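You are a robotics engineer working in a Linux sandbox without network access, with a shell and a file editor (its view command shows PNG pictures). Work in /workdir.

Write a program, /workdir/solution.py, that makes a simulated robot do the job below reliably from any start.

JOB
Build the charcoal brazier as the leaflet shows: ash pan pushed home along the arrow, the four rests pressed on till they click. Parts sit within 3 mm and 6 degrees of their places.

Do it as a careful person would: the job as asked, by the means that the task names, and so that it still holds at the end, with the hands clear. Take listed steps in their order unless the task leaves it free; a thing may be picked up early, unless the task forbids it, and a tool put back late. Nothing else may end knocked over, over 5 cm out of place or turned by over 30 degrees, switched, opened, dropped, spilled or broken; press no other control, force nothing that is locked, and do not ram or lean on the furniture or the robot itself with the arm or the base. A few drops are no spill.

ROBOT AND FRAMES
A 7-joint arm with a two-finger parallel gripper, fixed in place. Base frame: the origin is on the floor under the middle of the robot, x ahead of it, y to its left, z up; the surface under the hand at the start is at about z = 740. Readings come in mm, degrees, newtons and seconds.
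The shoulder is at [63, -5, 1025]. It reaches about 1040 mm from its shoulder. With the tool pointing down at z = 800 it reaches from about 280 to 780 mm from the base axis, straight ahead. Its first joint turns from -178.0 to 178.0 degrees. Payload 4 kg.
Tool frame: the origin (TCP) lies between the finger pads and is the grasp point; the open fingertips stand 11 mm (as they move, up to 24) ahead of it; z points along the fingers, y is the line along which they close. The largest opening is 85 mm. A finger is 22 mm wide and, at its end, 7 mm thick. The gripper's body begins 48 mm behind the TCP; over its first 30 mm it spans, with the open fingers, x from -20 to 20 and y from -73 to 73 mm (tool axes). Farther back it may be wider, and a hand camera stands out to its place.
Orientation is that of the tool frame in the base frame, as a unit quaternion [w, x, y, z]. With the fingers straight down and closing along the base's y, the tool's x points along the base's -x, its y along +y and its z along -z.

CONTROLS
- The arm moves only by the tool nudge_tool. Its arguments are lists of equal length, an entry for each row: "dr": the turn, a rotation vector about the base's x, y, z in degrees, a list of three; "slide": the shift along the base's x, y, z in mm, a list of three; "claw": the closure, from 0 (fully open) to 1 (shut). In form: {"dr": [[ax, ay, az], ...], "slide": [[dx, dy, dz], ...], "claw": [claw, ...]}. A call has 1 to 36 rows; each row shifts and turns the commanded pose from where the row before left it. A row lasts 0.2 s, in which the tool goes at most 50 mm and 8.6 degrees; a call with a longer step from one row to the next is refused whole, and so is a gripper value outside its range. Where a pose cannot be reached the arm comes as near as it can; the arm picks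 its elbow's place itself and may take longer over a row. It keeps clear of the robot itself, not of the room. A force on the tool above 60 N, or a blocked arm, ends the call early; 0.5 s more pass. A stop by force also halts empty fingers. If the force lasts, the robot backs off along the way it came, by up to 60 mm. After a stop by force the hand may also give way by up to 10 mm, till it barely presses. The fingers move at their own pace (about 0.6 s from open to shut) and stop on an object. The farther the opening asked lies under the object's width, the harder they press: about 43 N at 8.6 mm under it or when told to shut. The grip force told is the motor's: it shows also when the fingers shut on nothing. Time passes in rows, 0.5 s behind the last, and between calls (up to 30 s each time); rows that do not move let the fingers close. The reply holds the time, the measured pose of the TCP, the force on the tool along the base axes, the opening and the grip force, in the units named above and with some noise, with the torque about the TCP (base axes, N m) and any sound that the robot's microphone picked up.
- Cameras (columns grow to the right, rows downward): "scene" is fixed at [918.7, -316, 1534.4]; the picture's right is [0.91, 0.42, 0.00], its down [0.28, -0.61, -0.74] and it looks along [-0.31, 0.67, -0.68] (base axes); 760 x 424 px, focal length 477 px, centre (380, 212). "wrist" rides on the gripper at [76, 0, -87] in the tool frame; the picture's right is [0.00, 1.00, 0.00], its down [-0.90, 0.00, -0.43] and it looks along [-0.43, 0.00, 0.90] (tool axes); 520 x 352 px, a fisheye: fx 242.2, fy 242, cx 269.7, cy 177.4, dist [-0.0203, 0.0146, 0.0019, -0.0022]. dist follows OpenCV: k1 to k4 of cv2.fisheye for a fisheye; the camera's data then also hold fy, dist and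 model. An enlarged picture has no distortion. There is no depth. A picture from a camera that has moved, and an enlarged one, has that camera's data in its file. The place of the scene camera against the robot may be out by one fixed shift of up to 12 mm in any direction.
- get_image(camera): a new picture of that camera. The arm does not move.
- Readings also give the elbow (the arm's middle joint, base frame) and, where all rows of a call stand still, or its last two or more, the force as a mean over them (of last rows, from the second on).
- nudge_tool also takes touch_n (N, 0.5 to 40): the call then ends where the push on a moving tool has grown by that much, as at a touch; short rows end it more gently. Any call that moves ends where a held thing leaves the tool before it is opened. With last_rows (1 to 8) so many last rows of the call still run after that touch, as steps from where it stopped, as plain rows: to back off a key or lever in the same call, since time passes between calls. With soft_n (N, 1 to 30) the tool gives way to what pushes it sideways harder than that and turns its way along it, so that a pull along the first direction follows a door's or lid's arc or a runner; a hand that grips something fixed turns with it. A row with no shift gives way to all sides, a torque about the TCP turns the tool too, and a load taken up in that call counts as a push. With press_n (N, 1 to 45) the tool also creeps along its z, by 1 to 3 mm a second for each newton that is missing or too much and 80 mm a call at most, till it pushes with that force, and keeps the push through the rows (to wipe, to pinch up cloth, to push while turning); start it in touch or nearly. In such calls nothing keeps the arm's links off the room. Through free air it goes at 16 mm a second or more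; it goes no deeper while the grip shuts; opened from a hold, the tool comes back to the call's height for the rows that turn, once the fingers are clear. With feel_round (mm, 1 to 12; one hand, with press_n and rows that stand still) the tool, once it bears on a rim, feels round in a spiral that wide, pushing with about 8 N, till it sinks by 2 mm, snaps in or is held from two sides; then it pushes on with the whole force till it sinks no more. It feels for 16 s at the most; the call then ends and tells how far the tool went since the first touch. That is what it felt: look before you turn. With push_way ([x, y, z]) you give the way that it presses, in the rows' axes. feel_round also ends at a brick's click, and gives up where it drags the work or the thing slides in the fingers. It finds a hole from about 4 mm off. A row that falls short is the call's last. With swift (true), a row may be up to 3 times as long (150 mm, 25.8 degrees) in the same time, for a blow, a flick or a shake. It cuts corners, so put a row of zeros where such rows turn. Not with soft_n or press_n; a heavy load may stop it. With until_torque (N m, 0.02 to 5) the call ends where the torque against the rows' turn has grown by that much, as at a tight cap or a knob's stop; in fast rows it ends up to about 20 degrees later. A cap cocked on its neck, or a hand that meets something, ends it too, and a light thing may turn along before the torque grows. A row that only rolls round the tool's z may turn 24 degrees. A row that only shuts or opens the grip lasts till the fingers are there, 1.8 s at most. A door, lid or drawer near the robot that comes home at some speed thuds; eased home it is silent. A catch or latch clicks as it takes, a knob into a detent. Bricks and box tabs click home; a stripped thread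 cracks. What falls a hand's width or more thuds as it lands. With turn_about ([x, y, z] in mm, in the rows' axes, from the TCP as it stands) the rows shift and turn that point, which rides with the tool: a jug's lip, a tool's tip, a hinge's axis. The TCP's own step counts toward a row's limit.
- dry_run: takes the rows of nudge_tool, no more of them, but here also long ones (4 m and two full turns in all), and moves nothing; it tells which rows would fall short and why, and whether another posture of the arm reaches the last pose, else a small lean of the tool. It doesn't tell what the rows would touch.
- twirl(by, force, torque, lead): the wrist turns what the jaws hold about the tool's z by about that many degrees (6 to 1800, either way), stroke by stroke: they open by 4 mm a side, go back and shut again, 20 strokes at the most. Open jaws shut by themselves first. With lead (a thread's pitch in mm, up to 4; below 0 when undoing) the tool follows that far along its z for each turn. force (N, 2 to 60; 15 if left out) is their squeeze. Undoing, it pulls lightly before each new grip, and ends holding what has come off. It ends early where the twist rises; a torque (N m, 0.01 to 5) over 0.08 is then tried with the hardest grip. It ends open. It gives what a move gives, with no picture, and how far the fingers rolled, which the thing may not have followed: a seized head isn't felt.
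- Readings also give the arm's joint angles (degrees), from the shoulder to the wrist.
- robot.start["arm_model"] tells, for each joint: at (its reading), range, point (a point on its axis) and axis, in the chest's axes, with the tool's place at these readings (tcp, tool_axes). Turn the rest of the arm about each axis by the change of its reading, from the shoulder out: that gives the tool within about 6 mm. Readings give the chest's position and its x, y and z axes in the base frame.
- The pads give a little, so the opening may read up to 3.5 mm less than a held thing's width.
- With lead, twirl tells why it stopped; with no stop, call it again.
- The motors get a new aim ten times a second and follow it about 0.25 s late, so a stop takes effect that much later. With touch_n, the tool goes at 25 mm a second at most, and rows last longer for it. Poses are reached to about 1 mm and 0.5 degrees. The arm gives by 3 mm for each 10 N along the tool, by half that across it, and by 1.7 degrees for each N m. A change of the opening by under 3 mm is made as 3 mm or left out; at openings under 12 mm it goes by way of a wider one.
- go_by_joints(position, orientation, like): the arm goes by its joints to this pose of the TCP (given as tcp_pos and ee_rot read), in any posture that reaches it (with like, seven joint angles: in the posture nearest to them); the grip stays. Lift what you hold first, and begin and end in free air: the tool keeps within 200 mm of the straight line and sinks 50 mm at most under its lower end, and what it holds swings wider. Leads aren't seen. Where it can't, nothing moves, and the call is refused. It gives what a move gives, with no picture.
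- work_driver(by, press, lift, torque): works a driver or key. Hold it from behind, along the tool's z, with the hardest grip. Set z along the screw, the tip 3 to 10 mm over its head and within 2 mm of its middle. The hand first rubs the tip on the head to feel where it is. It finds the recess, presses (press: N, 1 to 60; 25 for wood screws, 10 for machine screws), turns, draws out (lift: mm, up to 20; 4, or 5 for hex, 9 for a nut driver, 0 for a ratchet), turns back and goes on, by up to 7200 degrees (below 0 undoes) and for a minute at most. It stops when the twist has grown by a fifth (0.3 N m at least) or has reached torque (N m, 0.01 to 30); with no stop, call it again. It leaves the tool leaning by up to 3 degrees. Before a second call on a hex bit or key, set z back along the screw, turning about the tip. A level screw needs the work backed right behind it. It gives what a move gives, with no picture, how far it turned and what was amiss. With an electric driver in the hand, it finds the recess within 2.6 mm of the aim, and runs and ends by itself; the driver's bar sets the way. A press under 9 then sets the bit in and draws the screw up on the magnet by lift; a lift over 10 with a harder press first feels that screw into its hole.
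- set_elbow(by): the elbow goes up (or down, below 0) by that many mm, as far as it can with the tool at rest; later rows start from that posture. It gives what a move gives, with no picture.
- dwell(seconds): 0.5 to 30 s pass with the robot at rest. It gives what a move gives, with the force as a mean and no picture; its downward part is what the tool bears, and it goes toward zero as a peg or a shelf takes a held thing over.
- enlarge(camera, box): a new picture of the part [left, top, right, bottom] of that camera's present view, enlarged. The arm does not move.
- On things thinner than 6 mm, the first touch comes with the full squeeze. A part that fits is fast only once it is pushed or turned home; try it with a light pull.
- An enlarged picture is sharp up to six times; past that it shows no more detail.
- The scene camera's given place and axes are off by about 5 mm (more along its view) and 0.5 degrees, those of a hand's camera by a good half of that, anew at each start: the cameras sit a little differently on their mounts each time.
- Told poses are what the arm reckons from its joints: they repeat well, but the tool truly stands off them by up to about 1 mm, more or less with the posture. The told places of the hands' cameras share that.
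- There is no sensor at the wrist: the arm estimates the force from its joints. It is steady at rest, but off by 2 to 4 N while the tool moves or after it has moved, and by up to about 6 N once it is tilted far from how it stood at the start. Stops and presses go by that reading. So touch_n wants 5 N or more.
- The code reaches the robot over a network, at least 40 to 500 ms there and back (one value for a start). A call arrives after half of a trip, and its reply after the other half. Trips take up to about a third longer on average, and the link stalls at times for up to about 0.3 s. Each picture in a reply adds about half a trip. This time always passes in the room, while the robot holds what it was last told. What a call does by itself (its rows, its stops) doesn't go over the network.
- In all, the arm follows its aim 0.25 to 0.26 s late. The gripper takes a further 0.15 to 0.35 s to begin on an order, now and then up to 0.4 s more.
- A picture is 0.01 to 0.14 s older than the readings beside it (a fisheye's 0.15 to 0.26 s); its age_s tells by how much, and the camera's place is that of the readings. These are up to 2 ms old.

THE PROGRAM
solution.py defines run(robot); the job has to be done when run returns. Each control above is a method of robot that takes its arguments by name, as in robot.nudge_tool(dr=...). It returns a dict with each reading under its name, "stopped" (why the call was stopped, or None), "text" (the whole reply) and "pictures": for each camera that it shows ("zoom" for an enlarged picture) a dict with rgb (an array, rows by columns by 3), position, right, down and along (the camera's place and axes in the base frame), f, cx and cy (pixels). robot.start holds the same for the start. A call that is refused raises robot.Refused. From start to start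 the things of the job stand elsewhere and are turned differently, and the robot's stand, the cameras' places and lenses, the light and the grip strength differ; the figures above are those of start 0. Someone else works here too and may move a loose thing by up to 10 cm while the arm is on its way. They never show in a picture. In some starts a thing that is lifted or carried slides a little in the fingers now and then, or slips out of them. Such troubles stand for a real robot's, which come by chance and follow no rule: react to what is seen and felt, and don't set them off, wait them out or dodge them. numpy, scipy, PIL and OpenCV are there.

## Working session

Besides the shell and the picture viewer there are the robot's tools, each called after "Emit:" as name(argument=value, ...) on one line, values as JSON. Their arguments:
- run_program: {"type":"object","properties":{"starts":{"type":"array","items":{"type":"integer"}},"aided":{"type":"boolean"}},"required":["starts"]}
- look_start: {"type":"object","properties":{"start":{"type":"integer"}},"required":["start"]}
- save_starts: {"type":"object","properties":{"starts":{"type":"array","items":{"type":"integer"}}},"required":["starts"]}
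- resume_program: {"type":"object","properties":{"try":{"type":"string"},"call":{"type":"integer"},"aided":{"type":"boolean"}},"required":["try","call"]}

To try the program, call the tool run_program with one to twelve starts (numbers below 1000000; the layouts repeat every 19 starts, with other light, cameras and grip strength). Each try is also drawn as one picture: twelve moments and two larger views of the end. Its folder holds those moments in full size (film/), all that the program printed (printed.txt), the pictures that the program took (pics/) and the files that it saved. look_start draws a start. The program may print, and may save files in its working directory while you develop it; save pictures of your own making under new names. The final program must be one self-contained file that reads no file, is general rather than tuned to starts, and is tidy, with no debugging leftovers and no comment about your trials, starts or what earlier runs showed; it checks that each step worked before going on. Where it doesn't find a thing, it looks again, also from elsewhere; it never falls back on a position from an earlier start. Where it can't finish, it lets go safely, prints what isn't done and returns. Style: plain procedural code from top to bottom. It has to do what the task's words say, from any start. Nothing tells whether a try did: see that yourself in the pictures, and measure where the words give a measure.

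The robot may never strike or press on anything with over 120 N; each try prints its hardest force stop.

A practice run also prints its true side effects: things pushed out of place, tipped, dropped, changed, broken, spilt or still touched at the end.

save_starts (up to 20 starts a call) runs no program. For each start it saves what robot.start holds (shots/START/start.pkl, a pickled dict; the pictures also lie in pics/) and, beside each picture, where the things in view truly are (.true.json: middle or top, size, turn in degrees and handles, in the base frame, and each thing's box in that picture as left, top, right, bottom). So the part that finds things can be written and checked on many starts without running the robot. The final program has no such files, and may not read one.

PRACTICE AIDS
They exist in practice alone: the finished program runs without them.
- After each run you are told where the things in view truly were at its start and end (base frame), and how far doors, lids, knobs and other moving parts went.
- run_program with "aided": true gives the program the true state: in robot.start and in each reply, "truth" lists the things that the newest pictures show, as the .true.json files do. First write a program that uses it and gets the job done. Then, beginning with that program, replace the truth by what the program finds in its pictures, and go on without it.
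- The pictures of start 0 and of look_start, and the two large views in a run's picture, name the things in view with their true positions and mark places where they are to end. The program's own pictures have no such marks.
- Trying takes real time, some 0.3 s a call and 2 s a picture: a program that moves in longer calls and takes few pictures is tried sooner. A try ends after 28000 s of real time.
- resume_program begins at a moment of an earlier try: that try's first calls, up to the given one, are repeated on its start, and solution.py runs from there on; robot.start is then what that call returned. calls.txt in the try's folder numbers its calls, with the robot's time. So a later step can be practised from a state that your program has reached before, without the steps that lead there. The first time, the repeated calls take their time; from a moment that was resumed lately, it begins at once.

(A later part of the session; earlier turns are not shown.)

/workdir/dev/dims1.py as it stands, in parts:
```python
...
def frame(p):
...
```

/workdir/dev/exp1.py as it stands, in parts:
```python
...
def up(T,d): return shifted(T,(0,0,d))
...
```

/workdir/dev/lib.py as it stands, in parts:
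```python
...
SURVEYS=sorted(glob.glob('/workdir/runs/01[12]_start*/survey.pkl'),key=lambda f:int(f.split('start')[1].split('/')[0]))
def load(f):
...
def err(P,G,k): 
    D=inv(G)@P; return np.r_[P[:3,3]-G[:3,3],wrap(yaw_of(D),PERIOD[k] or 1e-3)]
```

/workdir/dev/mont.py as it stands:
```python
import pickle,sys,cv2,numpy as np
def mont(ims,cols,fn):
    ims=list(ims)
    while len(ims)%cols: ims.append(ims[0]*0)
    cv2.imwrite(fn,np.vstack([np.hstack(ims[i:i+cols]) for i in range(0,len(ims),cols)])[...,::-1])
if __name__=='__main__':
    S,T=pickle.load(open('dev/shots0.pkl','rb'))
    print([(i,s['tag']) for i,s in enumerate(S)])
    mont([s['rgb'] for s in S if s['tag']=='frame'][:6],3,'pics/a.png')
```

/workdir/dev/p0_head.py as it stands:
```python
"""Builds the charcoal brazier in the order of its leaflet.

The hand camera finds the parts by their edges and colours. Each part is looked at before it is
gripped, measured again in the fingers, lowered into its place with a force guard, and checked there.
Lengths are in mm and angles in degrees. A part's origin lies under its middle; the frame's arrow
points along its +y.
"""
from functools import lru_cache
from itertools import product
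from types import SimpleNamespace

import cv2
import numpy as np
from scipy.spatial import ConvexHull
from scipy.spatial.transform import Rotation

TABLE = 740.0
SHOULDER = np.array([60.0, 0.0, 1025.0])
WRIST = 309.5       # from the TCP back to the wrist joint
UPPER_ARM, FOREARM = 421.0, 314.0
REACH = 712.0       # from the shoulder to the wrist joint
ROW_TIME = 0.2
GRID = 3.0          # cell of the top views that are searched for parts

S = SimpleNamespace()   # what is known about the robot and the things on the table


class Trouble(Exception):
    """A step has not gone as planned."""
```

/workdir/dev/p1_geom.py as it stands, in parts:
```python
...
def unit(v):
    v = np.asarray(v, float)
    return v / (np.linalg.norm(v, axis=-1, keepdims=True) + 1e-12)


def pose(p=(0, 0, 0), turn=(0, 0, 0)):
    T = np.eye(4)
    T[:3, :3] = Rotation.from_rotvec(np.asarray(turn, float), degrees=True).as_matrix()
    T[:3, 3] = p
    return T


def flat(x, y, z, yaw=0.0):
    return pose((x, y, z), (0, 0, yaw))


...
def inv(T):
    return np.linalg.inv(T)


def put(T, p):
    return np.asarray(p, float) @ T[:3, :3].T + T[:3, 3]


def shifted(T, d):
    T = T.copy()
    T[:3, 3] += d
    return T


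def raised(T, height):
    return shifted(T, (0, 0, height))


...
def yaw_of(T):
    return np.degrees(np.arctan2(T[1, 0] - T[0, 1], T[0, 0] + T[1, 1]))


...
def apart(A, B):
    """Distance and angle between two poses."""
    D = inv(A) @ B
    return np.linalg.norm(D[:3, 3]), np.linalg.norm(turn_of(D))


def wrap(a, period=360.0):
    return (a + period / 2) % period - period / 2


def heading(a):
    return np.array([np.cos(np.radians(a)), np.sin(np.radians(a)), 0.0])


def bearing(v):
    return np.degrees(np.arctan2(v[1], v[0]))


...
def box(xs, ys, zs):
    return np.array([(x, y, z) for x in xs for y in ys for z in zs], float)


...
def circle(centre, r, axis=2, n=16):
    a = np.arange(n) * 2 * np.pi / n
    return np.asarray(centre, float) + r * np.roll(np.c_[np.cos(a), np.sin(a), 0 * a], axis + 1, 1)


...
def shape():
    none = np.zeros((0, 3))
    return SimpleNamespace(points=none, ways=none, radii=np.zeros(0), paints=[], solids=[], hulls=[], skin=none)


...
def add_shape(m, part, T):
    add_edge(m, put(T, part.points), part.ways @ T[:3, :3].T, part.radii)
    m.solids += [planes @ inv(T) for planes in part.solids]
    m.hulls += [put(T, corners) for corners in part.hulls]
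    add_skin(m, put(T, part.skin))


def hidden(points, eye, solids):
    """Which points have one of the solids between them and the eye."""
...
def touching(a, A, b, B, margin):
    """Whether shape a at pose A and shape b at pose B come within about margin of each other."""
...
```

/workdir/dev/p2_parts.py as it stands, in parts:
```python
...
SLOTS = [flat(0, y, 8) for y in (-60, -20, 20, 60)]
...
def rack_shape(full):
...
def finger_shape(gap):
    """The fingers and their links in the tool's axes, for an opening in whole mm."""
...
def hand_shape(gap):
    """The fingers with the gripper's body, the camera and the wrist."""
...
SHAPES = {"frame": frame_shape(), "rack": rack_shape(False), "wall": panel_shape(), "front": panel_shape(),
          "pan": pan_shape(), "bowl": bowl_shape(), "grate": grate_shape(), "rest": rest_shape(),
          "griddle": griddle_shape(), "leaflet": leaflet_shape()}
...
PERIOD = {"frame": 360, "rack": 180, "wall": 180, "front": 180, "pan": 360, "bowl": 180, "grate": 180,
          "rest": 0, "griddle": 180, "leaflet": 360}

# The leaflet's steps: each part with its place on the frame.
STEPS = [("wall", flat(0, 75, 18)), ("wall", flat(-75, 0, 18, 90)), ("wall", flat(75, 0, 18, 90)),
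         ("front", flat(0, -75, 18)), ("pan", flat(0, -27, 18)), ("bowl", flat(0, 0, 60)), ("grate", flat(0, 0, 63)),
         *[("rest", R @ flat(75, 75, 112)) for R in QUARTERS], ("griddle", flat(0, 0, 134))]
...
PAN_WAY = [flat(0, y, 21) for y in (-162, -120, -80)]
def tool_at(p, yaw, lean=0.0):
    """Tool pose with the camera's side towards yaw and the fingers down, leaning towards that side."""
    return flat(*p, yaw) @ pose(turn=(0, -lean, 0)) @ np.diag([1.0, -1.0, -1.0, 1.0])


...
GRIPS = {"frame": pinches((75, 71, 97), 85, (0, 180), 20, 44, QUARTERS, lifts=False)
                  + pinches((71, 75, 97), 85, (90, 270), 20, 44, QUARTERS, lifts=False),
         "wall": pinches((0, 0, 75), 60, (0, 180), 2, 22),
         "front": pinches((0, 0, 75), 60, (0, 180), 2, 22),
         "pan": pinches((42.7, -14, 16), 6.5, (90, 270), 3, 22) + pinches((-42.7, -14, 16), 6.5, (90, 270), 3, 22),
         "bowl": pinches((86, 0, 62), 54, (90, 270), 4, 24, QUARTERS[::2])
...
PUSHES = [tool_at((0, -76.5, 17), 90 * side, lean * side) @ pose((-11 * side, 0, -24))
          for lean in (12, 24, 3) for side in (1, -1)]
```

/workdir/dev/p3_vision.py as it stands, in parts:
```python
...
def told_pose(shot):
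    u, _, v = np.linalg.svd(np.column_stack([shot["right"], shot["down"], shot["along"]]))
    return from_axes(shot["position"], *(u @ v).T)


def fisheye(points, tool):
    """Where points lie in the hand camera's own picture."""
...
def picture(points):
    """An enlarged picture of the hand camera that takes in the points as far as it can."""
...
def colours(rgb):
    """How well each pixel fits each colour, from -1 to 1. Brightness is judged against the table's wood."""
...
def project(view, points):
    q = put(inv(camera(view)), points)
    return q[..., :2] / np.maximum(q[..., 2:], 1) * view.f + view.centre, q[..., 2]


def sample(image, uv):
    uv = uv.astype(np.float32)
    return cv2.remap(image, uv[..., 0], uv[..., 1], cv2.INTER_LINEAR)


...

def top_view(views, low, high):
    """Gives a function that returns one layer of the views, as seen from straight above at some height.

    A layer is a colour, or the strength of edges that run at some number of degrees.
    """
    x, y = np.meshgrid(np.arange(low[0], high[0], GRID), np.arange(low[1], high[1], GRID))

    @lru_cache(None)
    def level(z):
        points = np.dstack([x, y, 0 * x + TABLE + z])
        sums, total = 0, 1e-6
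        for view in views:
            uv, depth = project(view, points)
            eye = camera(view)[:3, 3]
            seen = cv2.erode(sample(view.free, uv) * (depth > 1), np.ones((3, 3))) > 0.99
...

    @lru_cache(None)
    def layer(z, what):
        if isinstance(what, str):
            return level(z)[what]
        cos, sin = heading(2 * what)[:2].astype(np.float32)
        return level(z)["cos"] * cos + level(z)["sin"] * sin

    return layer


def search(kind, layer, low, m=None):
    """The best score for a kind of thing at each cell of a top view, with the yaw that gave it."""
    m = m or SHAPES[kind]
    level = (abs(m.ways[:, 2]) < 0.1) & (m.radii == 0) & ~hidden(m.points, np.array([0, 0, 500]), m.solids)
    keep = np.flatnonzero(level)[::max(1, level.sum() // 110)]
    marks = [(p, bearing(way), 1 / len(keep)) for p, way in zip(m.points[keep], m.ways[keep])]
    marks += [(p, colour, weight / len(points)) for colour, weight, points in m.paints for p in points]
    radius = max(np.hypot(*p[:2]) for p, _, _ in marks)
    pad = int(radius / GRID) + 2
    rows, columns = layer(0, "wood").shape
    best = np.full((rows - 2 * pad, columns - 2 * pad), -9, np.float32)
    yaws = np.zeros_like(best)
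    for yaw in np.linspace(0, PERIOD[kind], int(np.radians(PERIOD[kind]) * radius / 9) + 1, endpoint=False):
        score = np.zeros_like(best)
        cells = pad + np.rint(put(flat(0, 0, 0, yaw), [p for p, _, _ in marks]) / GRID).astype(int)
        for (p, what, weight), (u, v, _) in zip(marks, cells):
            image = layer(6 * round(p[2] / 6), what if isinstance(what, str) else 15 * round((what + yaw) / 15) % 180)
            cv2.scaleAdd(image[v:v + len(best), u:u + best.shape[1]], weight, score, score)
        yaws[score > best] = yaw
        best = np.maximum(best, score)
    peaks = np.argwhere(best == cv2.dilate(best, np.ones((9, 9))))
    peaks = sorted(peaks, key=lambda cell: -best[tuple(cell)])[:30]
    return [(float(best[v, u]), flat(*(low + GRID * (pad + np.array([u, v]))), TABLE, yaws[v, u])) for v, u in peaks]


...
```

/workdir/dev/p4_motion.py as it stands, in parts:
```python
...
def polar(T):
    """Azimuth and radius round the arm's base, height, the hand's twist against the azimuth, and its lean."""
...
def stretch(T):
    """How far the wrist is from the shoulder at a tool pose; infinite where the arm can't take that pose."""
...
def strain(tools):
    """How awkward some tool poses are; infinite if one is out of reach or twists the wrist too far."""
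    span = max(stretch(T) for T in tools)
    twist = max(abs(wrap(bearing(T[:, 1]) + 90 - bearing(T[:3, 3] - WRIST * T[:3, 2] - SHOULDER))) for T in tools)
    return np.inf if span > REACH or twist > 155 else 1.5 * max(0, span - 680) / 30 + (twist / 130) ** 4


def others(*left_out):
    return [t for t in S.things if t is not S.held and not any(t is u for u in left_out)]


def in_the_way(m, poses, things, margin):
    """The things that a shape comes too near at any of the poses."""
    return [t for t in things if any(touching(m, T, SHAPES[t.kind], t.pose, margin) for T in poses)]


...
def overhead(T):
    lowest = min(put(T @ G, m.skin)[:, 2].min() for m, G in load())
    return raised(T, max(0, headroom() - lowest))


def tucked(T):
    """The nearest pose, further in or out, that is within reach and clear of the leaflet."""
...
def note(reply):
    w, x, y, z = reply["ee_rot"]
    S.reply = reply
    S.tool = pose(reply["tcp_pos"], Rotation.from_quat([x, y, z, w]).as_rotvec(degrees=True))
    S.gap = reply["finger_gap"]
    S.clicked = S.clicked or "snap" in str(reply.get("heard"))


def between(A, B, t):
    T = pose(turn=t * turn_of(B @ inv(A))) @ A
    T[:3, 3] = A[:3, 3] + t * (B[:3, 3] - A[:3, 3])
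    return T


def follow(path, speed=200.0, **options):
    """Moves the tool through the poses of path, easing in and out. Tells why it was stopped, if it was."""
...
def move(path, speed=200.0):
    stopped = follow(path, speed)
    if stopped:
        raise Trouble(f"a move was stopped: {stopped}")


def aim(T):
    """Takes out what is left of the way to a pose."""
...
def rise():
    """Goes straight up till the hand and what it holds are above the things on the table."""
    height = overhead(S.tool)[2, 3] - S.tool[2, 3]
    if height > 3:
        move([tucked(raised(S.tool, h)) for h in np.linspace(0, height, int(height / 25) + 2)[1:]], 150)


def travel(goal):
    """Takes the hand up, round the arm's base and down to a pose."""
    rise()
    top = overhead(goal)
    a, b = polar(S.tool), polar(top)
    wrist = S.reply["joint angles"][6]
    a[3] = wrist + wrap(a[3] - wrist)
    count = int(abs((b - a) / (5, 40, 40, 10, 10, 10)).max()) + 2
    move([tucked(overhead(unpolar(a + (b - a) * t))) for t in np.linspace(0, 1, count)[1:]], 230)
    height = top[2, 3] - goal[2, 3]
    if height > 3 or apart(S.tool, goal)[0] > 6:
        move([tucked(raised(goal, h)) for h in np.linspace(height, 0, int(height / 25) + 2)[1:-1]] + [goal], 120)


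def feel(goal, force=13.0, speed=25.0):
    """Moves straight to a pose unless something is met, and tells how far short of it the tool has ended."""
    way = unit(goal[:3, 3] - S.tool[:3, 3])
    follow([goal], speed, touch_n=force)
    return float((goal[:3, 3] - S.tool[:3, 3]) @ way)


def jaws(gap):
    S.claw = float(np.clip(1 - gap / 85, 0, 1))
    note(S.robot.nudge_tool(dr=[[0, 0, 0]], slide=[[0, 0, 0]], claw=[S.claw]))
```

```bash
cd /workdir; cat > dev/p5_look.py <<'E'
# ---------------------------------------------------------------- knowing where the things are
# A thing is "fixed", "racked" (a panel in the rack), "loose" on the table, "astray" on the brazier, or "built".

def add_thing(kind, T, state):
    S.things.append(SimpleNamespace(kind=kind, pose=T, state=state, site=None))
    return S.things[-1]


def blinds(*left_out):
    held = [(SHAPES[S.held.kind], S.tool @ S.grip)] if S.held else []
    return held + [(SHAPES[t.kind], t.pose) for t in others(*left_out)]


def built():
    return [t for t in S.things if t.state == "built"]


def brazier():
    """The frame and all that is built on it, as one shape."""
    m = shape()
    add_shape(m, SHAPES["frame"], np.eye(4))
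    for part in built():
        add_shape(m, SHAPES[part.kind], part.site)
    m.paints = [] if len(built()) > 4 else SHAPES["frame"].paints
    return m


def share_in_view(points, tool, covers):
    """The share of the points that the camera sees from a tool pose, past some shapes."""
    uv, eye = fisheye(points, tool), put(tool, S.mount[:3, 3])
    seen = (uv > (60, 0)).all(1) & (uv < np.array(S.lens["rgb"].shape[1::-1]) - (60, 0)).all(1)
    for m, T in [(finger_shape(round(S.gap)), tool), *covers]:
        seen[seen] = ~hidden(put(inv(T), points[seen]), put(inv(T), eye), m.solids)
    return seen.mean()


def look_from_above(p, radius, height, twist=None):
    """A picture of the table round p, taken with the fingers to one side of it."""
    az = bearing(p - SHOULDER)
    twist = np.clip(S.reply["joint angles"][6], -110, 110) if twist is None else twist
    for back in range(0, 700, 20):
        T = pose(turn=-np.degrees(np.arctan2(back, height)) * heading(az + 90)) @ tool_at((0, 0, 0), az + twist, 10)
        T = shifted(T, (*p[:2], TABLE + height) - back * heading(az) - put(T, S.mount[:3, 3]))
        if stretch(T) < REACH - 10:
            break
    travel(tucked(overhead(T if back < 680 else tool_at((*p[:2], TABLE + height - 100), az + twist, 10))))
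    return picture(np.vstack([circle((*p[:2], z), radius) for z in (TABLE, TABLE + 60)]))


def survey(twist, shift=0):
    """Pictures of all of the table that the arm can reach."""
    azimuths = sorted(np.arange(-48, 81, 32) + shift, reverse=bool(polar(S.tool)[0] > 16))
    return [look_from_above(SHOULDER + 590 * heading(az), 380, 500, twist) for az in azimuths]


def find(kind, views, top, known, m=None):
    """The pose at which a kind of thing shows best in a top view, apart from the known things; None if it doesn't show."""
    m = m or SHAPES[kind]
    covers = [(SHAPES[t.kind], t.pose) for t in known]
    results = []
    for score, T in search(kind, m, top):
        if len(results) == 3 or score < LEAST_SCORE[kind] or (results and score < results[0][1] - 0.3):
            break
        foot = put(T, [(0, 0, -1), (0, 0, 2000)])
        if not any(hidden(put(inv(B), foot[:1]), put(inv(B), foot[1]), other.solids)[0] for other, B in covers):
            T, share = fit(m, T, views, (4, 4, 0, 0, 0, 4 * bool(PERIOD[kind])), blinds=covers)
            results.append((score + 2 * share, score, share, T))
    _, _, share, T = max(results, key=lambda result: result[0], default=(0, 0, 0, None))
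    return T if share > LEAST_SHARE[kind] else None


def calibrate(frame_pose):
    """Finds how the camera really sits on the hand, from three looks at the frame. Gives the frame's pose."""
    side = np.sign(S.reply["joint angles"][6]) or 1
    views = [look_from_above(frame_pose[:3, 3], 140, height, twist * side)
             for twist, height in ((115, 300), (0, 350), (-115, 300))]
    T = find("frame", views, top_view(views, frame_pose[:2, 3], 270), [])
    if T is None:
        raise Trouble("the frame is not where it was seen")
    S.trim = np.eye(4)
    T, _ = fit(SHAPES["frame"], T, views, (3, 3, 0, 0, 0, 2), trim=(3, 3, 3, 0.3, 0.3, 0.3))
    T, share = fit(SHAPES["frame"], T, views, (1, 1, 0, 0, 0, 0.5), trim=(1, 1, 1, 0.2, 0.2, 0.2))
    if share < 0.55:
        raise Trouble("the looks at the frame don't agree")
    return T


def add_rack(T, views):
    """Adds the rack and its four panels, of which the reddest is the front."""
    S.rack = add_thing("rack", T, "fixed")
    redness = []
    for slot in SLOTS:
        points = put(T @ slot, box(range(-60, 61, 10), (0,), (70, 82)))
        redness.append(sum((sample(view.colours["red"], project(view, points[None])[0]) > 0.3).sum() for view in views))
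    for k, slot in enumerate(SLOTS):
        add_thing("front" if k == np.argmax(redness) else "wall", T @ slot, "racked").site = slot


def take_stock():
    """Looks over the table till the frame and all the other things are found."""
    side = np.sign(S.reply["joint angles"][6]) or 1
    missing = ["bowl", "griddle", "pan", "rack", "grate", "rest", "rest", "rest", "rest", "leaflet"]
    for twist, shift in ((90 * side, 0), (-90 * side, 16), (0, -16)):
        views = survey(twist, shift)
        if not S.frame:
            T = find("frame", views, top_view(views, *WHOLE_TABLE), [])
            try:
                S.frame = T is not None and add_thing("frame", calibrate(T), "loose")
            except Trouble:
                continue
        top = top_view(views, *WHOLE_TABLE)
        for kind in missing[:] if S.frame else []:
            T = find(kind, views, top, S.things, rack_shape(True) if kind == "rack" else None)
            if T is not None:
                missing.remove(kind)
                add_rack(T, views) if kind == "rack" else add_thing(kind, T, "fixed" if kind == "leaflet" else "loose")
        if S.frame and set(missing) <= {"leaflet"}:
            S.table = ConvexHull(np.vstack([footprint(t.kind, t.pose) for t in S.things])).equations
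            return
    raise Trouble("not found: " + ", ".join(missing if S.frame else ["frame"]))


def footprint(kind, T):
    skin = SHAPES[kind].skin
    return put(T, skin[skin[:, 2] < 1])[:, :2]


def set_pose(thing, T):
    """Notes a thing's pose; the parts on the frame and the panels in the rack go with it."""
    thing.pose = T
    for t in S.things:
        if (thing is S.frame and t.state == "built") or (thing is S.rack and t.state == "racked"):
            t.pose = T @ t.site


def whole(thing):
    """A thing's shape, and the things that it is made of."""
    return (brazier(), [thing, *built()]) if thing is S.frame else (SHAPES[thing.kind], [thing])


def confirm(thing, view):
    """Corrects a thing's pose by a picture. Tells whether it is still about there."""
    thing = S.rack if thing.state == "racked" else thing
    m, members = whole(thing)
    spread = (3, 3, 3, 3, 3, 3) if thing.state == "astray" else (3, 3, 0, 0, 0, 2 * bool(PERIOD[thing.kind]))
    T, share = fit(m, thing.pose, [view], spread, blinds=blinds(*members))
    if share > LEAST_SHARE[thing.kind] + 0.1:
        set_pose(thing, T)
    return share > LEAST_SHARE[thing.kind] + 0.1


def spot(thing, views, area):
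    """Searches pictures for a thing on the table. Tells whether it was found."""
    m, members = whole(thing)
    T = find(thing.kind, views, top_view(views, *area), others(*members), m)
    if T is not None:
        period = PERIOD[thing.kind] or 1e-6
        set_pose(thing, flat(*T[:3, 3], yaw_of(thing.pose) + wrap(yaw_of(T) - yaw_of(thing.pose), period)))
    return T is not None


def surroundings(thing, radius):
    return thing.pose[:2, 3], radius + 40 + np.linalg.norm(SHAPES[thing.kind].bounds[:, :2], axis=1).max()


def seek(thing):
    """Looks for a thing that is not where it was: near there from two sides, then all over the table."""
    for twist in (None, -100 * (np.sign(S.reply["joint angles"][6]) or 1)):
        if spot(thing, [look_from_above(thing.pose[:3, 3], 240, 420, twist)], surroundings(thing, 170)):
            return
    if not spot(thing, survey(90, 8), WHOLE_TABLE):
        raise Trouble(f"the {thing.kind} is not to be found")


def review(p, *needed):
    """Looks at the table round p, and brings what is known of the loose things there up to date."""
    view = look_from_above(p, 230, 380)
    lost = []
    for t in others():
        if t.state == "loose" and np.linalg.norm((t.pose[:3, 3] - p)[:2]) < 260:
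            shown = share_in_view(put(t.pose, SHAPES[t.kind].points[::5]), S.tool, blinds(*whole(t)[1]))
            if (shown > 0.75 or any(t is u for u in needed)) and not confirm(t, view):
                lost.append(t)
    for t in lost:
        if not spot(t, [view], surroundings(t, 130)):
            seek(t)


E
cat > dev/p6_plan.py <<'E'
# ---------------------------------------------------------------- choosing grips and places

def way_to(kind, site, frame):
    """The poses through which a part comes to a site on the frame, from the last back to the first."""
    way = [frame @ P for P in PAN_WAY[::-1]] if kind == "pan" else [frame @ site]
    return way + [raised(way[-1], h) for h in (30, max(40, TABLE + 165 - way[-1][2, 3]))]


def alike(kind, site):
    """The turns of a site that give the same result."""
    return [site @ flat(0, 0, 0, a) for a in range(0, 360, PERIOD[kind] or 30)]


def best_plan(thing, start, ways, lifting=True):
    """The best grip to take a thing at start and bring it along one of the ways, with the loose things in its way."""
    ranked = []
    for grip in GRIPS[thing.kind]:
        take = [raised(start, h) @ grip.pose for h in (0, 25, 50, 90)]
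        cost = grip.cost + strain(take) if grip.lifts == lifting else np.inf
        for way in ways if cost < np.inf else []:
            bring = [P @ grip.pose for P in way]
            swing = abs(wrap(bearing(bring[0][:, 1]) - bearing(take[0][:, 1])))
            ranked.append((cost + strain(bring) + swing / 400, grip, way, take + bring))
    best, around_it = None, others(*whole(thing)[1])
    beside = [t for t in around_it if not (t.state in ("built", "astray") or t is S.frame) or way_is_low(ways[0])]
    for cost, grip, way, tools in sorted(ranked, key=lambda option: option[0]):
        if cost >= (best.cost if best else np.inf):
            break
        hand = hand_shape(grip.opening)
        if min(put(T, hand.skin)[:, 2].min() for T in tools) < TABLE + 2:
            continue
        blockers = in_the_way(hand, tools, around_it, 3.5)
        if all(is_light(t) for t in blockers):
            blockers += [t for t in in_the_way(SHAPES[thing.kind], way, beside, 7) if not any(t is u for u in blockers)]
        cost += 6 * len(blockers)
        if all(is_light(t) for t in blockers) and cost < (best.cost if best else np.inf):
            sweep = [(hand, tools), (SHAPES[thing.kind], way)]
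            best = SimpleNamespace(cost=cost, grip=grip, way=way, blockers=blockers, sweep=sweep)
    return best


def way_is_low(way):
    return way[0][2, 3] < TABLE + 1


def is_light(thing):
    return thing.state == "loose" and thing is not S.frame


def places_near(thing, turns):
    """Other poses on the table for a thing, the nearest first, each with the length of the move."""
    m, yaw = SHAPES[thing.kind], yaw_of(thing.pose)
    shifts = [np.zeros(3)] + [d * heading(a) for d in range(25, 400, 25) for a in range(0, 360, 15)]
    moves = [(np.linalg.norm(d) + abs(turn) * m.high[0] / 70, d, turn) for d in shifts for turn in turns]
    for length, d, turn in sorted(moves, key=lambda option: option[0])[1:]:
        T = flat(*(thing.pose[:2, 3] + d[:2]), TABLE, yaw + turn)
        if (footprint(thing.kind, T) @ S.table[:, :2].T + S.table[:, 2]).max() < 5:
            yield length, T


def plan_shift(thing, goal):
    """How to bring a thing to another place on the table: lifted if it can be, else slid."""
    distance, angle = apart(thing.pose, goal)
    slide = [between(goal, thing.pose, t) for t in np.linspace(0, 1, int(distance / 25 + angle / 12) + 2)[:-1]]
    return (best_plan(thing, thing.pose, [[raised(goal, h) for h in (0, 30, 90)]])
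            or best_plan(thing, thing.pose, [slide], lifting=False))


def plan_elsewhere(thing, suits):
    """How to bring a thing to the nearest free place that suits."""
    best = None
    for length, T in places_near(thing, (0, 45, -45, 90, -90) if PERIOD[thing.kind] else (0,)):
        if best and length > best.cost:
            break
        if not in_the_way(SHAPES[thing.kind], [T], others(thing), 25) and suits(T):
            plan = plan_shift(thing, T)
            if plan and (not best or length + 200 * len(plan.blockers) < best.cost):
                best, plan.cost = plan, length + 200 * len(plan.blockers)
    if not best:
        raise Trouble(f"there is no better place for the {thing.kind}")
    return best


def workable(frame):
    """Whether every part can be put on the frame at this pose, clear of the rack and the leaflet."""
    fixed = [t for t in others() if t.state in ("fixed", "racked")]
    if in_the_way(SHAPES["pan"], [frame @ P for P in PAN_WAY], fixed, 8):
        return False
    if not any(push_fits(push, frame, fixed) for push in PUSHES):
        return False
    for kind, site in STEPS:
        way = way_to(kind, site, frame)
        tools = ((grip.opening, [P @ grip.pose for P in way]) for grip in GRIPS[kind]
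                 if grip.lifts and (grip.pose[1, 2] > 0.1 if kind == "pan" else grip.lean <= 12))
        if not any(strain(poses) < np.inf and not in_the_way(hand_shape(opening), poses, fixed, 6) for opening, poses in tools):
            return False
    return True


def push_fits(push, frame, things):
    tools = [frame @ flat(0, y, z) @ push for y, z in ((-90, 80), (-90, 18), (-27, 18))]
    return strain(tools) < np.inf and not in_the_way(hand_shape(0), tools, things, 3.5)


def plan_frame():
    """How to slide the frame to the nearest pose at which it can be built on, with room for error."""
    best, m = None, SHAPES["frame"]
    fixed = [t for t in others() if t.state in ("fixed", "racked")]
    light = [t for t in others() if is_light(t) and t.kind != "pan"]
    for length, T in places_near(S.frame, range(-180, 180, 15)):
        if best and length > best.cost:
            break
        outward = 12 * heading(bearing(T[:3, 3] - SHOULDER))
        if in_the_way(m, [T], fixed, 25) or not all(workable(shifted(T, outward) @ flat(0, 0, 0, a)) for a in (-6, 6)):
            continue
        plan = plan_shift(S.frame, T)
        if plan:
            pan_way = [T @ P for P in PAN_WAY]
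            plan.cost = length + 120 * len(plan.blockers) + 80 * len(in_the_way(SHAPES["pan"], pan_way, light, 10))
            plan.sweep.append((SHAPES["pan"], pan_way))
            best = plan if not best or plan.cost < best.cost else best
    if not best:
        raise Trouble("there is no place where the frame can be built on")
    return best


E
cat > dev/p7_job.py <<'E'
# ---------------------------------------------------------------- taking, holding and letting go

def grasp(thing, grip):
    """Closes the fingers on a thing. Tells whether it has: it may have been moved since it was seen."""
    jaws(grip.opening)
    travel(raised(thing.pose @ grip.pose, 50))
    before = thing.pose
    view = picture(put(thing.pose, 1.3 * SHAPES["rack" if thing.state == "racked" else thing.kind].bounds))
    if thing.state == "loose" and not spot(thing, [view], surroundings(thing, 30)):
        seek(thing)
        return False
    if thing.state != "loose" and not confirm(thing, view):
        raise Trouble(f"the {thing.kind} is not where it was left")
    distance, angle = apart(before, thing.pose)
    if distance > 10 or angle > 8:
        return False
    goal = thing.pose @ grip.pose
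    aim(raised(goal, 40))
    if feel(goal) > 3:
        raise Trouble(f"the fingers met something beside the {thing.kind}")
    jaws(0)
    if not grip.width - min(3.5, 0.6 * grip.width) < S.gap < grip.width + 3:
        raise Trouble(f"the fingers have not closed on the {thing.kind}")
    S.held, S.grip, S.width, S.opening = thing, inv(grip.pose), S.gap, grip.opening
    return True


def gauge():
    """Measures how the held part sits in the fingers."""
    m, T = SHAPES[S.held.kind], S.tool @ S.grip
    view = picture(put(T, m.bounds))
    slight, far = (2, 0.7, 2, 1, 2.5, 1), (5, 1, 6, 3, 9, 3)
    results = [fit(m, T, [view], spread, axes=S.tool) for spread in (slight, far)]
    T, share = results[results[1][1] > results[0][1] + 0.1]
    if share < 0.3:
        raise Trouble(f"the {S.held.kind} has slid too far in the fingers")
    S.grip = inv(S.tool) @ T


def let_go():
    """Opens the fingers and takes them up and off what they held."""
    S.held = None
    jaws(S.opening)
    move([tucked(raised(S.tool, 55))], 80)


def set_down(goal):
    """Lowers the held thing to a pose on the table or in the rack, and lets go of it."""
    thing = S.held
    travel(raised(goal, 30) @ inv(S.grip))
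    if feel(raised(goal, -1) @ inv(S.grip)) > 12:
        raise Trouble(f"something is under the {thing.kind}")
    set_pose(thing, goal)
    thing.state = "loose" if thing.state == "astray" else thing.state
    let_go()


def shift(thing, plan):
    """Moves a thing to another place on the table, once the plan's way is free."""
    if make_room(plan) or not grasp(thing, plan.grip):
        return
    if plan.grip.lifts:
        move([raised(S.tool, 30)], 60)
        gauge()
        set_down(plan.way[0])
    else:
        stopped = follow([P @ plan.grip.pose for P in plan.way[::-1]], 40)
        set_pose(thing, flat(*(S.tool @ S.grip)[:2, 3], TABLE, yaw_of(S.tool @ S.grip)))
        let_go()
        seek(thing)
        if stopped:
            raise Trouble(f"the {thing.kind} does not slide")


def make_room(plan):
    """Sets aside a thing that is in the way of a plan. Tells whether there was one."""
    if not plan.blockers:
        return False
    thing = plan.blockers[0]
    sweep = plan.sweep + [(SHAPES["pan"], [S.frame.pose @ P for P in PAN_WAY])] * (len(plan.sweep) == 2)
    review(thing.pose[:3, 3], thing)
    aside = plan_elsewhere(thing, lambda T: not any(touching(SHAPES[thing.kind], T, m, P, 25) for m, poses in sweep for P in poses))
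    if aside.blockers:
        raise Trouble(f"the {thing.kind} can't be set aside")
    shift(thing, aside)
    return True


# ---------------------------------------------------------------- putting parts on the frame

def lookout(top):
    """A tool pose near top from which the brazier shows well past the held part."""
    m = brazier()
    points = put(S.frame.pose, m.points[::4])
    options = []
    for d in [np.zeros(3)] + [r * heading(a) for r in (90, 170) for a in range(0, 360, 45)]:
        T = tucked(shifted(top, d))
        shown = share_in_view(points, T, [(m, S.frame.pose), (SHAPES[S.held.kind], T @ S.grip)])
        options.append((min(shown, 0.25) - np.linalg.norm(d) / 2500, T))
    return max(options, key=lambda option: option[0])[1]


def measure_frame():
    view = picture(put(S.frame.pose, brazier().bounds))
    if not confirm(S.frame, view):
        seek(S.frame)
        raise Trouble("the frame was not where it had been")


def line_up(place):
    """Brings the held part over a place on the frame, measuring both. Gives the tool's pose with the part there."""
    travel(lookout(overhead(S.frame.pose @ place @ inv(S.grip))))
    measure_frame()
    travel(overhead(S.frame.pose @ place @ inv(S.grip)))
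    gauge()
    goal = S.frame.pose @ place @ inv(S.grip)
    if strain([goal]) == np.inf or in_the_way(hand_shape(round(S.gap)), [goal], others(), 0):
        raise Trouble(f"the {S.held.kind} sits badly in the fingers")
    aim(tucked(overhead(goal)))
    return goal


def lower_in(site):
    """Lowers a panel, the bowl, the grate or the griddle into its place. Tells whether it went all the way."""
    goal = line_up(site)
    return feel(raised(goal, -1.5)) < 6


def press_on(site):
    """Presses a rest on its pin. Tells whether it clicked."""
    goal = line_up(site)
    if feel(raised(goal, 5), 10) > 4:
        return False
    S.clicked = False
    feel(raised(goal, -12), 30, 15)
    follow([raised(S.tool, 1)], 20)
    return S.clicked


def slide_in(site):
    """Slides the pan through the front till the fingers are near it. Tells whether it got so far."""
    if feel(line_up(PAN_WAY[0])) > 3:
        raise Trouble("something is in the pan's way")
    measure_frame()
    gauge()
    first, last = (S.frame.pose @ P @ inv(S.grip) for P in (PAN_WAY[0], PAN_WAY[-1]))
    aim(first)
    if feel(last, 9) > 4:
        move([first], 60)
        return False
    feel(raised(last, -3.5))
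    return True


def push_home(pan, site):
    """Pushes the pan by its knob along the arrow."""
    push = next((P for P in PUSHES if push_fits(P, S.frame.pose, others(pan))), None)
    if push is None:
        raise Trouble("the pan's knob can't be reached")
    out = (inv(S.frame.pose) @ pan.pose)[1, 3] - site[1, 3]
    start, end = (S.frame.pose @ site @ flat(0, y, 0) @ push for y in (out - 9, 1.5))
    jaws(0)
    travel(raised(start, 40))
    if feel(start) > 3:
        raise Trouble("something is behind the pan's knob")
    feel(end, 10)
    move([S.tool @ inv(push) @ flat(0, -12, 0) @ push], 40)
    pan.pose = S.frame.pose @ site


def sits(part, site):
    """Looks at a part that was put on the frame, and tells whether it is at its site."""
    view = look_from_above(put(S.frame.pose, 0.5 * site[:3, 3]), 150, 330)
    if not confirm(S.frame, view):
        seek(S.frame)
        raise Trouble("the frame has moved")
    spread = (2, 2, 1.5, 1, 1, 2 * bool(PERIOD[part.kind]))
    T, share = fit(SHAPES[part.kind], part.pose, [view], spread, blinds=blinds(part))
    if share > 0.35:
        part.pose = T
    distance, angle = apart(S.frame.pose @ site, T)
    return share > 0.35 and distance < 3 and angle < 5


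def install(kind, site):
    """One attempt at a step of the leaflet, or at what has to come first. Tells whether the step is done."""
    parts = [t for t in S.things if t.kind == kind and t.state != "built"]
    part = min(parts, key=lambda t: (t.state != "astray", np.linalg.norm(t.pose[:3, 3] - SHOULDER)))
    if kind == "pan" and part.state == "astray":
        push_home(part, site)
    else:
        if kind == "pan":
            review(put(S.frame.pose, PAN_WAY[0][:3, 3]))
        if part.state == "loose":
            review(part.pose[:3, 3], part)
        sites = alike(kind, site)
        ways = [way_to(kind, s, S.frame.pose) for s in sites]
        plan = best_plan(part, part.pose, ways)
        if not plan:
            shift(part, plan_elsewhere(part, lambda T: getattr(best_plan(part, shifted(T, 10 * unit(T[:3, 3] - SHOULDER) * (1, 1, 0)), ways), "cost", 9) < 4))
            return False
        site = next(s for s, way in zip(sites, ways) if way is plan.way)
        if make_room(plan) or not grasp(part, plan.grip):
            return False
        move([raised(S.tool, 30)], 60)
        gauge()
        seat = {"pan": slide_in, "rest": press_on}.get(kind, lower_in)
        if not any(seat(site) for _ in range(3)):
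            raise Trouble(f"the {kind} does not go into its place")
        part.pose, part.state = S.tool @ S.grip if kind == "pan" else S.frame.pose @ site, "astray"
        let_go()
        if kind == "pan":
            push_home(part, site)
    if sits(part, site):
        part.state, part.site, part.pose = "built", site, S.frame.pose @ site
    return part.state == "built"


def place_frame():
    """One attempt to bring the frame to where it can be built on. Tells whether it is there."""
    if workable(S.frame.pose):
        return True
    review(S.frame.pose[:3, 3], S.frame)
    shift(S.frame, plan_frame())
    return False


def recover():
    """Puts back what is held, and takes the open hand up."""
    if S.held:
        set_down(S.held.pose)
    elif S.gap < S.opening - 4:
        jaws(S.opening)
    rise()


def persist(step, *arguments):
    """Repeats a step till it is done, recovering from trouble on the way."""
    troubles = []
    for _ in range(14):
        try:
            if troubles and troubles[-1]:
                recover()
            if step(*arguments):
                return
            troubles.append(None)
        except (Trouble, S.robot.Refused) as trouble:
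            print("Trying again:", trouble)
            troubles.append(trouble)
            if sum(map(bool, troubles)) == 6:
                raise
    raise Trouble("it did not work out")


def run(robot):
    S.robot, S.claw, S.opening, S.clicked = robot, 1.0, 30, False
    S.things, S.frame, S.rack, S.held = [], None, None, None
    note(robot.start)
    S.lens = robot.start["pictures"]["wrist"]
    S.mount, S.trim = inv(S.tool) @ told_pose(S.lens), np.eye(4)
    try:
        take_stock()
        persist(place_frame)
        for kind, site in STEPS:
            persist(install, kind, site)
        print("The brazier is built.")
    except (Trouble, robot.Refused) as trouble:
        print(f"Stopped: {trouble}. Not done:", ", ".join(kind for kind, _ in STEPS[len(built()):]))
    try:
        recover()
    except (Trouble, robot.Refused) as trouble:
        print("The hand could not be taken clear:", trouble)
E
python3 - <<'E'
s=open('/workdir/dev/p3_vision.py').read()
s=s.replace('''def top_view(views, low, high):
    """Gives a function that returns one layer of the views, as seen from straight above at some height.

    A layer is a colour, or the strength of edges that run at some number of degrees.
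    """
    x, y = np.meshgrid(np.arange(low[0], high[0], GRID), np.arange(low[1], high[1], GRID))
''','''def top_view(views, centre, half):
    """A part of the table as seen from straight above.

    Its layer(z, what) maps, at the height z, a colour or the strength of edges that run at some angle.
    """
    low, high = np.subtract(centre, half), np.add(centre, half)
    x, y = np.meshgrid(np.arange(low[0], high[0], GRID), np.arange(low[1], high[1], GRID))
''').replace('''    return layer


def search(kind, layer, low, m=None):
    """The best score for a kind of thing at each cell of a top view, with the yaw that gave it."""
    m = m or SHAPES[kind]
''','''    return SimpleNamespace(layer=layer, low=low, size=x.shape)


def search(kind, m, top):
    """The poses on the table at which a shape matches a top view, the best first, each with its score."""
''').replace('rows, columns = layer(0, "wood").shape','rows, columns = top.size').replace("image = layer(","image = top.layer(").replace("flat(*(low + GRID","flat(*(top.low + GRID")
open('/workdir/dev/p3_vision.py','w').write(s)
s=open('/workdir/dev/p2_parts.py').read()
s=s.replace('''
# The leaflet's steps''','''# What it takes to believe in a thing: the score of its search, and the share of its edges that show.
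LEAST_SCORE = {"frame": 0.3, "rack": 0.4, "pan": 0.7, "bowl": 0.6, "grate": 0.7, "rest": 0.9, "griddle": 0.7, "leaflet": 0.7}
LEAST_SHARE = {"frame": 0.35, "rack": 0.25, "wall": 0.25, "front": 0.25, "pan": 0.35, "bowl": 0.35, "grate": 0.35,
               "rest": 0.25, "griddle": 0.35, "leaflet": 0.1}

# The leaflet's steps''')
open('/workdir/dev/p2_parts.py','w').write(s)
s=open('/workdir/dev/p0_head.py').read()
s=s.replace('''

S = Simple''','''
WHOLE_TABLE = (520, 170), (740, 980)    # middle and half size of the area that is searched

S = Simple''')
open('/workdir/dev/p0_head.py','w').write(s)
E
cat > dev/t_stock.py <<'E'
exec(open('/workdir/dev/lib.py').read())
trims=pickle.load(open('dev/trims.pkl','rb')); out={}
_fit=fit
def fit(*a,**k):
    r=_fit(*a,**k); S.last.append(r); return r
for f in SURVEYS[slice(*eval(sys.argv[1]))]:
    n,V,T=load(f); t0=time.time(); S.things=[]; S.held=None; s='%d'%n; S.last=[]
    P=find('frame',V[:5],top_view(V[:5],*WHOLE_TABLE),[]); s+=' uncal %.2f'%S.last[0][1]
    S.trim=trims[n]; top=top_view(V[:5],*WHOLE_TABLE)
    for k in ["frame","bowl","griddle","pan","rack","grate","rest","rest","rest","rest","leaflet"]:
        S.last=[]; P=find(k,V[:5],top,S.things,rack_shape(True) if k=='rack' else None)
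        if P is None: s+=' | %s NONE %s'%(k,[round(r[1],2) for r in S.last]); continue
        if k=='rack': add_rack(P,V[:5]); s+=' red%.0f'%np.linalg.norm([t for t in S.things if t.kind=='front'][0].pose[:2,3]-T['front'][0][:2,3])
        else: add_thing(k,P,'loose')
        e=min((err(P,G,k) for G in T.get(k,[P])),key=lambda e:np.hypot(*e[:2]))
        s+=' |%s %.0f,%.0f %.2f'%(k[:4],np.hypot(*e[:2]),e[3],[r[1] for r in S.last if r[0] is P][0])
    print(s,'%.0fs'%(time.time()-t0),flush=True); pickle.dump([(t.kind,t.pose) for t in S.things],open('dev/stock_%d.pkl'%(n%19),'wb'))
E
export OMP_NUM_THREADS=1 OPENBLAS_NUM_THREADS=1; (python3 dev/t_stock.py "(0,7)" > /tmp/a.txt 2>&1 &  python3 dev/t_stock.py "(7,14)" > /tmp/b.txt 2>&1; wait); cat /tmp/a.txt /tmp/b.txt
```

```text
19 uncal 0.75 |fram 2,-0 0.91 |bowl 3,0 0.88 |grid 2,-0 0.87 |pan 3,-0 0.76 red121 |rack 3,0 0.71 |grat 2,-0 0.95 |rest 2,0 0.90 |rest 2,-0 0.83 |rest 2,-0 0.87 |rest 3,-0 0.86 |leaf 3,-0 0.92 20s
20 uncal 0.73 |fram 2,-0 0.74 |bowl 1,-0 0.77 |grid 1,-0 0.80 |pan 4,1 0.57 red3 |rack 1,0 0.64 |grat 1,0 0.85 |rest 2,0 0.87 |rest 1,0 0.70 |rest 1,-0 0.58 |rest 2,0 0.51 |leaf 2,0 0.90 15s
21 uncal 0.90 |fram 2,0 0.86 |bowl 1,0 0.83 |grid 2,-0 0.79 |pan 1,0 0.73 red1 |rack 1,0 0.72 |grat 3,-0 0.83 |rest 1,0 0.92 |rest 1,0 0.86 |rest 1,0 0.74 |rest 2,-0 0.73 |leaf 2,0 0.74 16s
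22 uncal 0.57 |fram 4,-0 0.90 |bowl 4,-0 0.85 |grid 4,-0 0.83 |pan 4,0 0.78 red120 |rack 4,0 0.74 |grat 3,0 0.95 |rest 3,-0 0.87 |rest 3,0 0.92 |rest 3,-0 0.84 |rest 8,-0 0.59 |leaf 4,-0 1.00 16s
23 uncal 0.81 |fram 2,0 0.86 |bowl 2,-0 0.86 |grid 2,-1 0.81 |pan 5,1 0.59 red3 |rack 1,0 0.70 |grat 2,0 0.93 |rest 2,-0 0.80 |rest 2,0 0.83 |rest 1,-0 0.78 |rest 2,0 0.80 |leaf 2,-0 0.90 20s
24 uncal 0.61 |fram 2,0 0.69 |bowl 4,-1 0.71 |grid 2,-1 0.62 |pan 1,-1 0.62 red1 |rack 2,0 0.58 |grat 2,-0 0.87 |rest 1,-0 0.91 |rest 1,0 0.56 |rest 4,0 0.45 |rest 8,-0 0.38 |leaf 2,0 0.91 20s
26 uncal 0.63 |fram 1,-0 0.81 |bowl 2,0 0.84 |grid 2,0 0.89 |pan 2,0 0.79 red120 |rack 1,0 0.78 |grat 2,1 0.97 |rest 1,0 0.98 |rest 2,0 0.85 |rest 1,0 0.75 |rest 6,-0 0.74 |leaf 2,-0 0.82 17s
28 uncal 0.80 |fram 2,0 0.83 |bowl 1,-0 0.90 |grid 2,0 0.83 |pan 2,-0 0.70 red2 |rack 0,0 0.74 |grat 1,0 0.96 |rest 1,-0 0.91 |rest 2,0 0.88 |rest 1,-0 0.85 |rest 1,-0 0.73 |leaf 2,-0 0.86 19s
29 uncal 0.74 |fram 2,-0 0.79 |bowl 1,0 0.81 |grid 2,0 0.84 |pan 1,1 0.73 red122 |rack 2,0 0.71 |grat 3,0 0.78 |rest 2,0 0.87 |rest 3,0 0.77 |rest 2,-0 0.82 |rest 3,0 0.76 |leaf 0,0 0.79 16s
30 uncal 0.71 |fram 2,-0 0.79 |bowl 1,-0 0.86 |grid 1,0 0.85 |pan 2,0 0.75 red2 |rack 2,-0 0.75 |grat 2,0 0.90 |rest 2,0 0.92 |rest 2,0 0.75 |rest 2,0 0.78 |rest 2,0 0.74 |leaf 0,0 0.83 16s
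31 uncal 0.81 |fram 1,0 0.85 |bowl 1,0 0.84 |grid 1,1 0.84 |pan 1,-0 0.73 red2 |rack 1,1 0.73 |grat 1,0 0.97 |rest 0,-0 0.80 |rest 2,-0 0.84 |rest 2,-0 0.89 |rest 1,-0 0.82 |leaf 2,-0 0.87 16s
32 uncal 0.66 |fram 1,0 0.79 |bowl 2,-0 0.87 |grid 1,1 0.76 |pan 0,1 0.66 red1 |rack 1,0 0.67 |grat 0,0 0.85 |rest 1,0 0.81 |rest 2,-0 0.71 |rest 1,0 0.79 |rest 6,-0 0.65 |leaf 1,0 0.66 17s
33 uncal 0.56 |fram 2,0 0.67 |bowl 4,0 0.74 |grid 3,-0 0.76 |pan 1,-1 0.58 red1 |rack 3,0 0.65 |grat 2,0 0.86 |rest 1,0 0.62 |rest 4,-0 0.66 |rest 3,0 0.66 |rest 4,0 0.66 |leaf 0,0 0.72 21s
34 uncal 0.82 |fram 2,-0 0.82 |bowl 1,-0 0.85 |grid 1,-0 0.81 |pan 2,0 0.80 red123 |rack 1,0 0.74 |grat 1,0 0.96 |rest 1,0 0.73 |rest 1,-0 0.84 |rest 1,-0 0.75 |rest 15,-0 0.53 |leaf 2,0 1.00 16s
```

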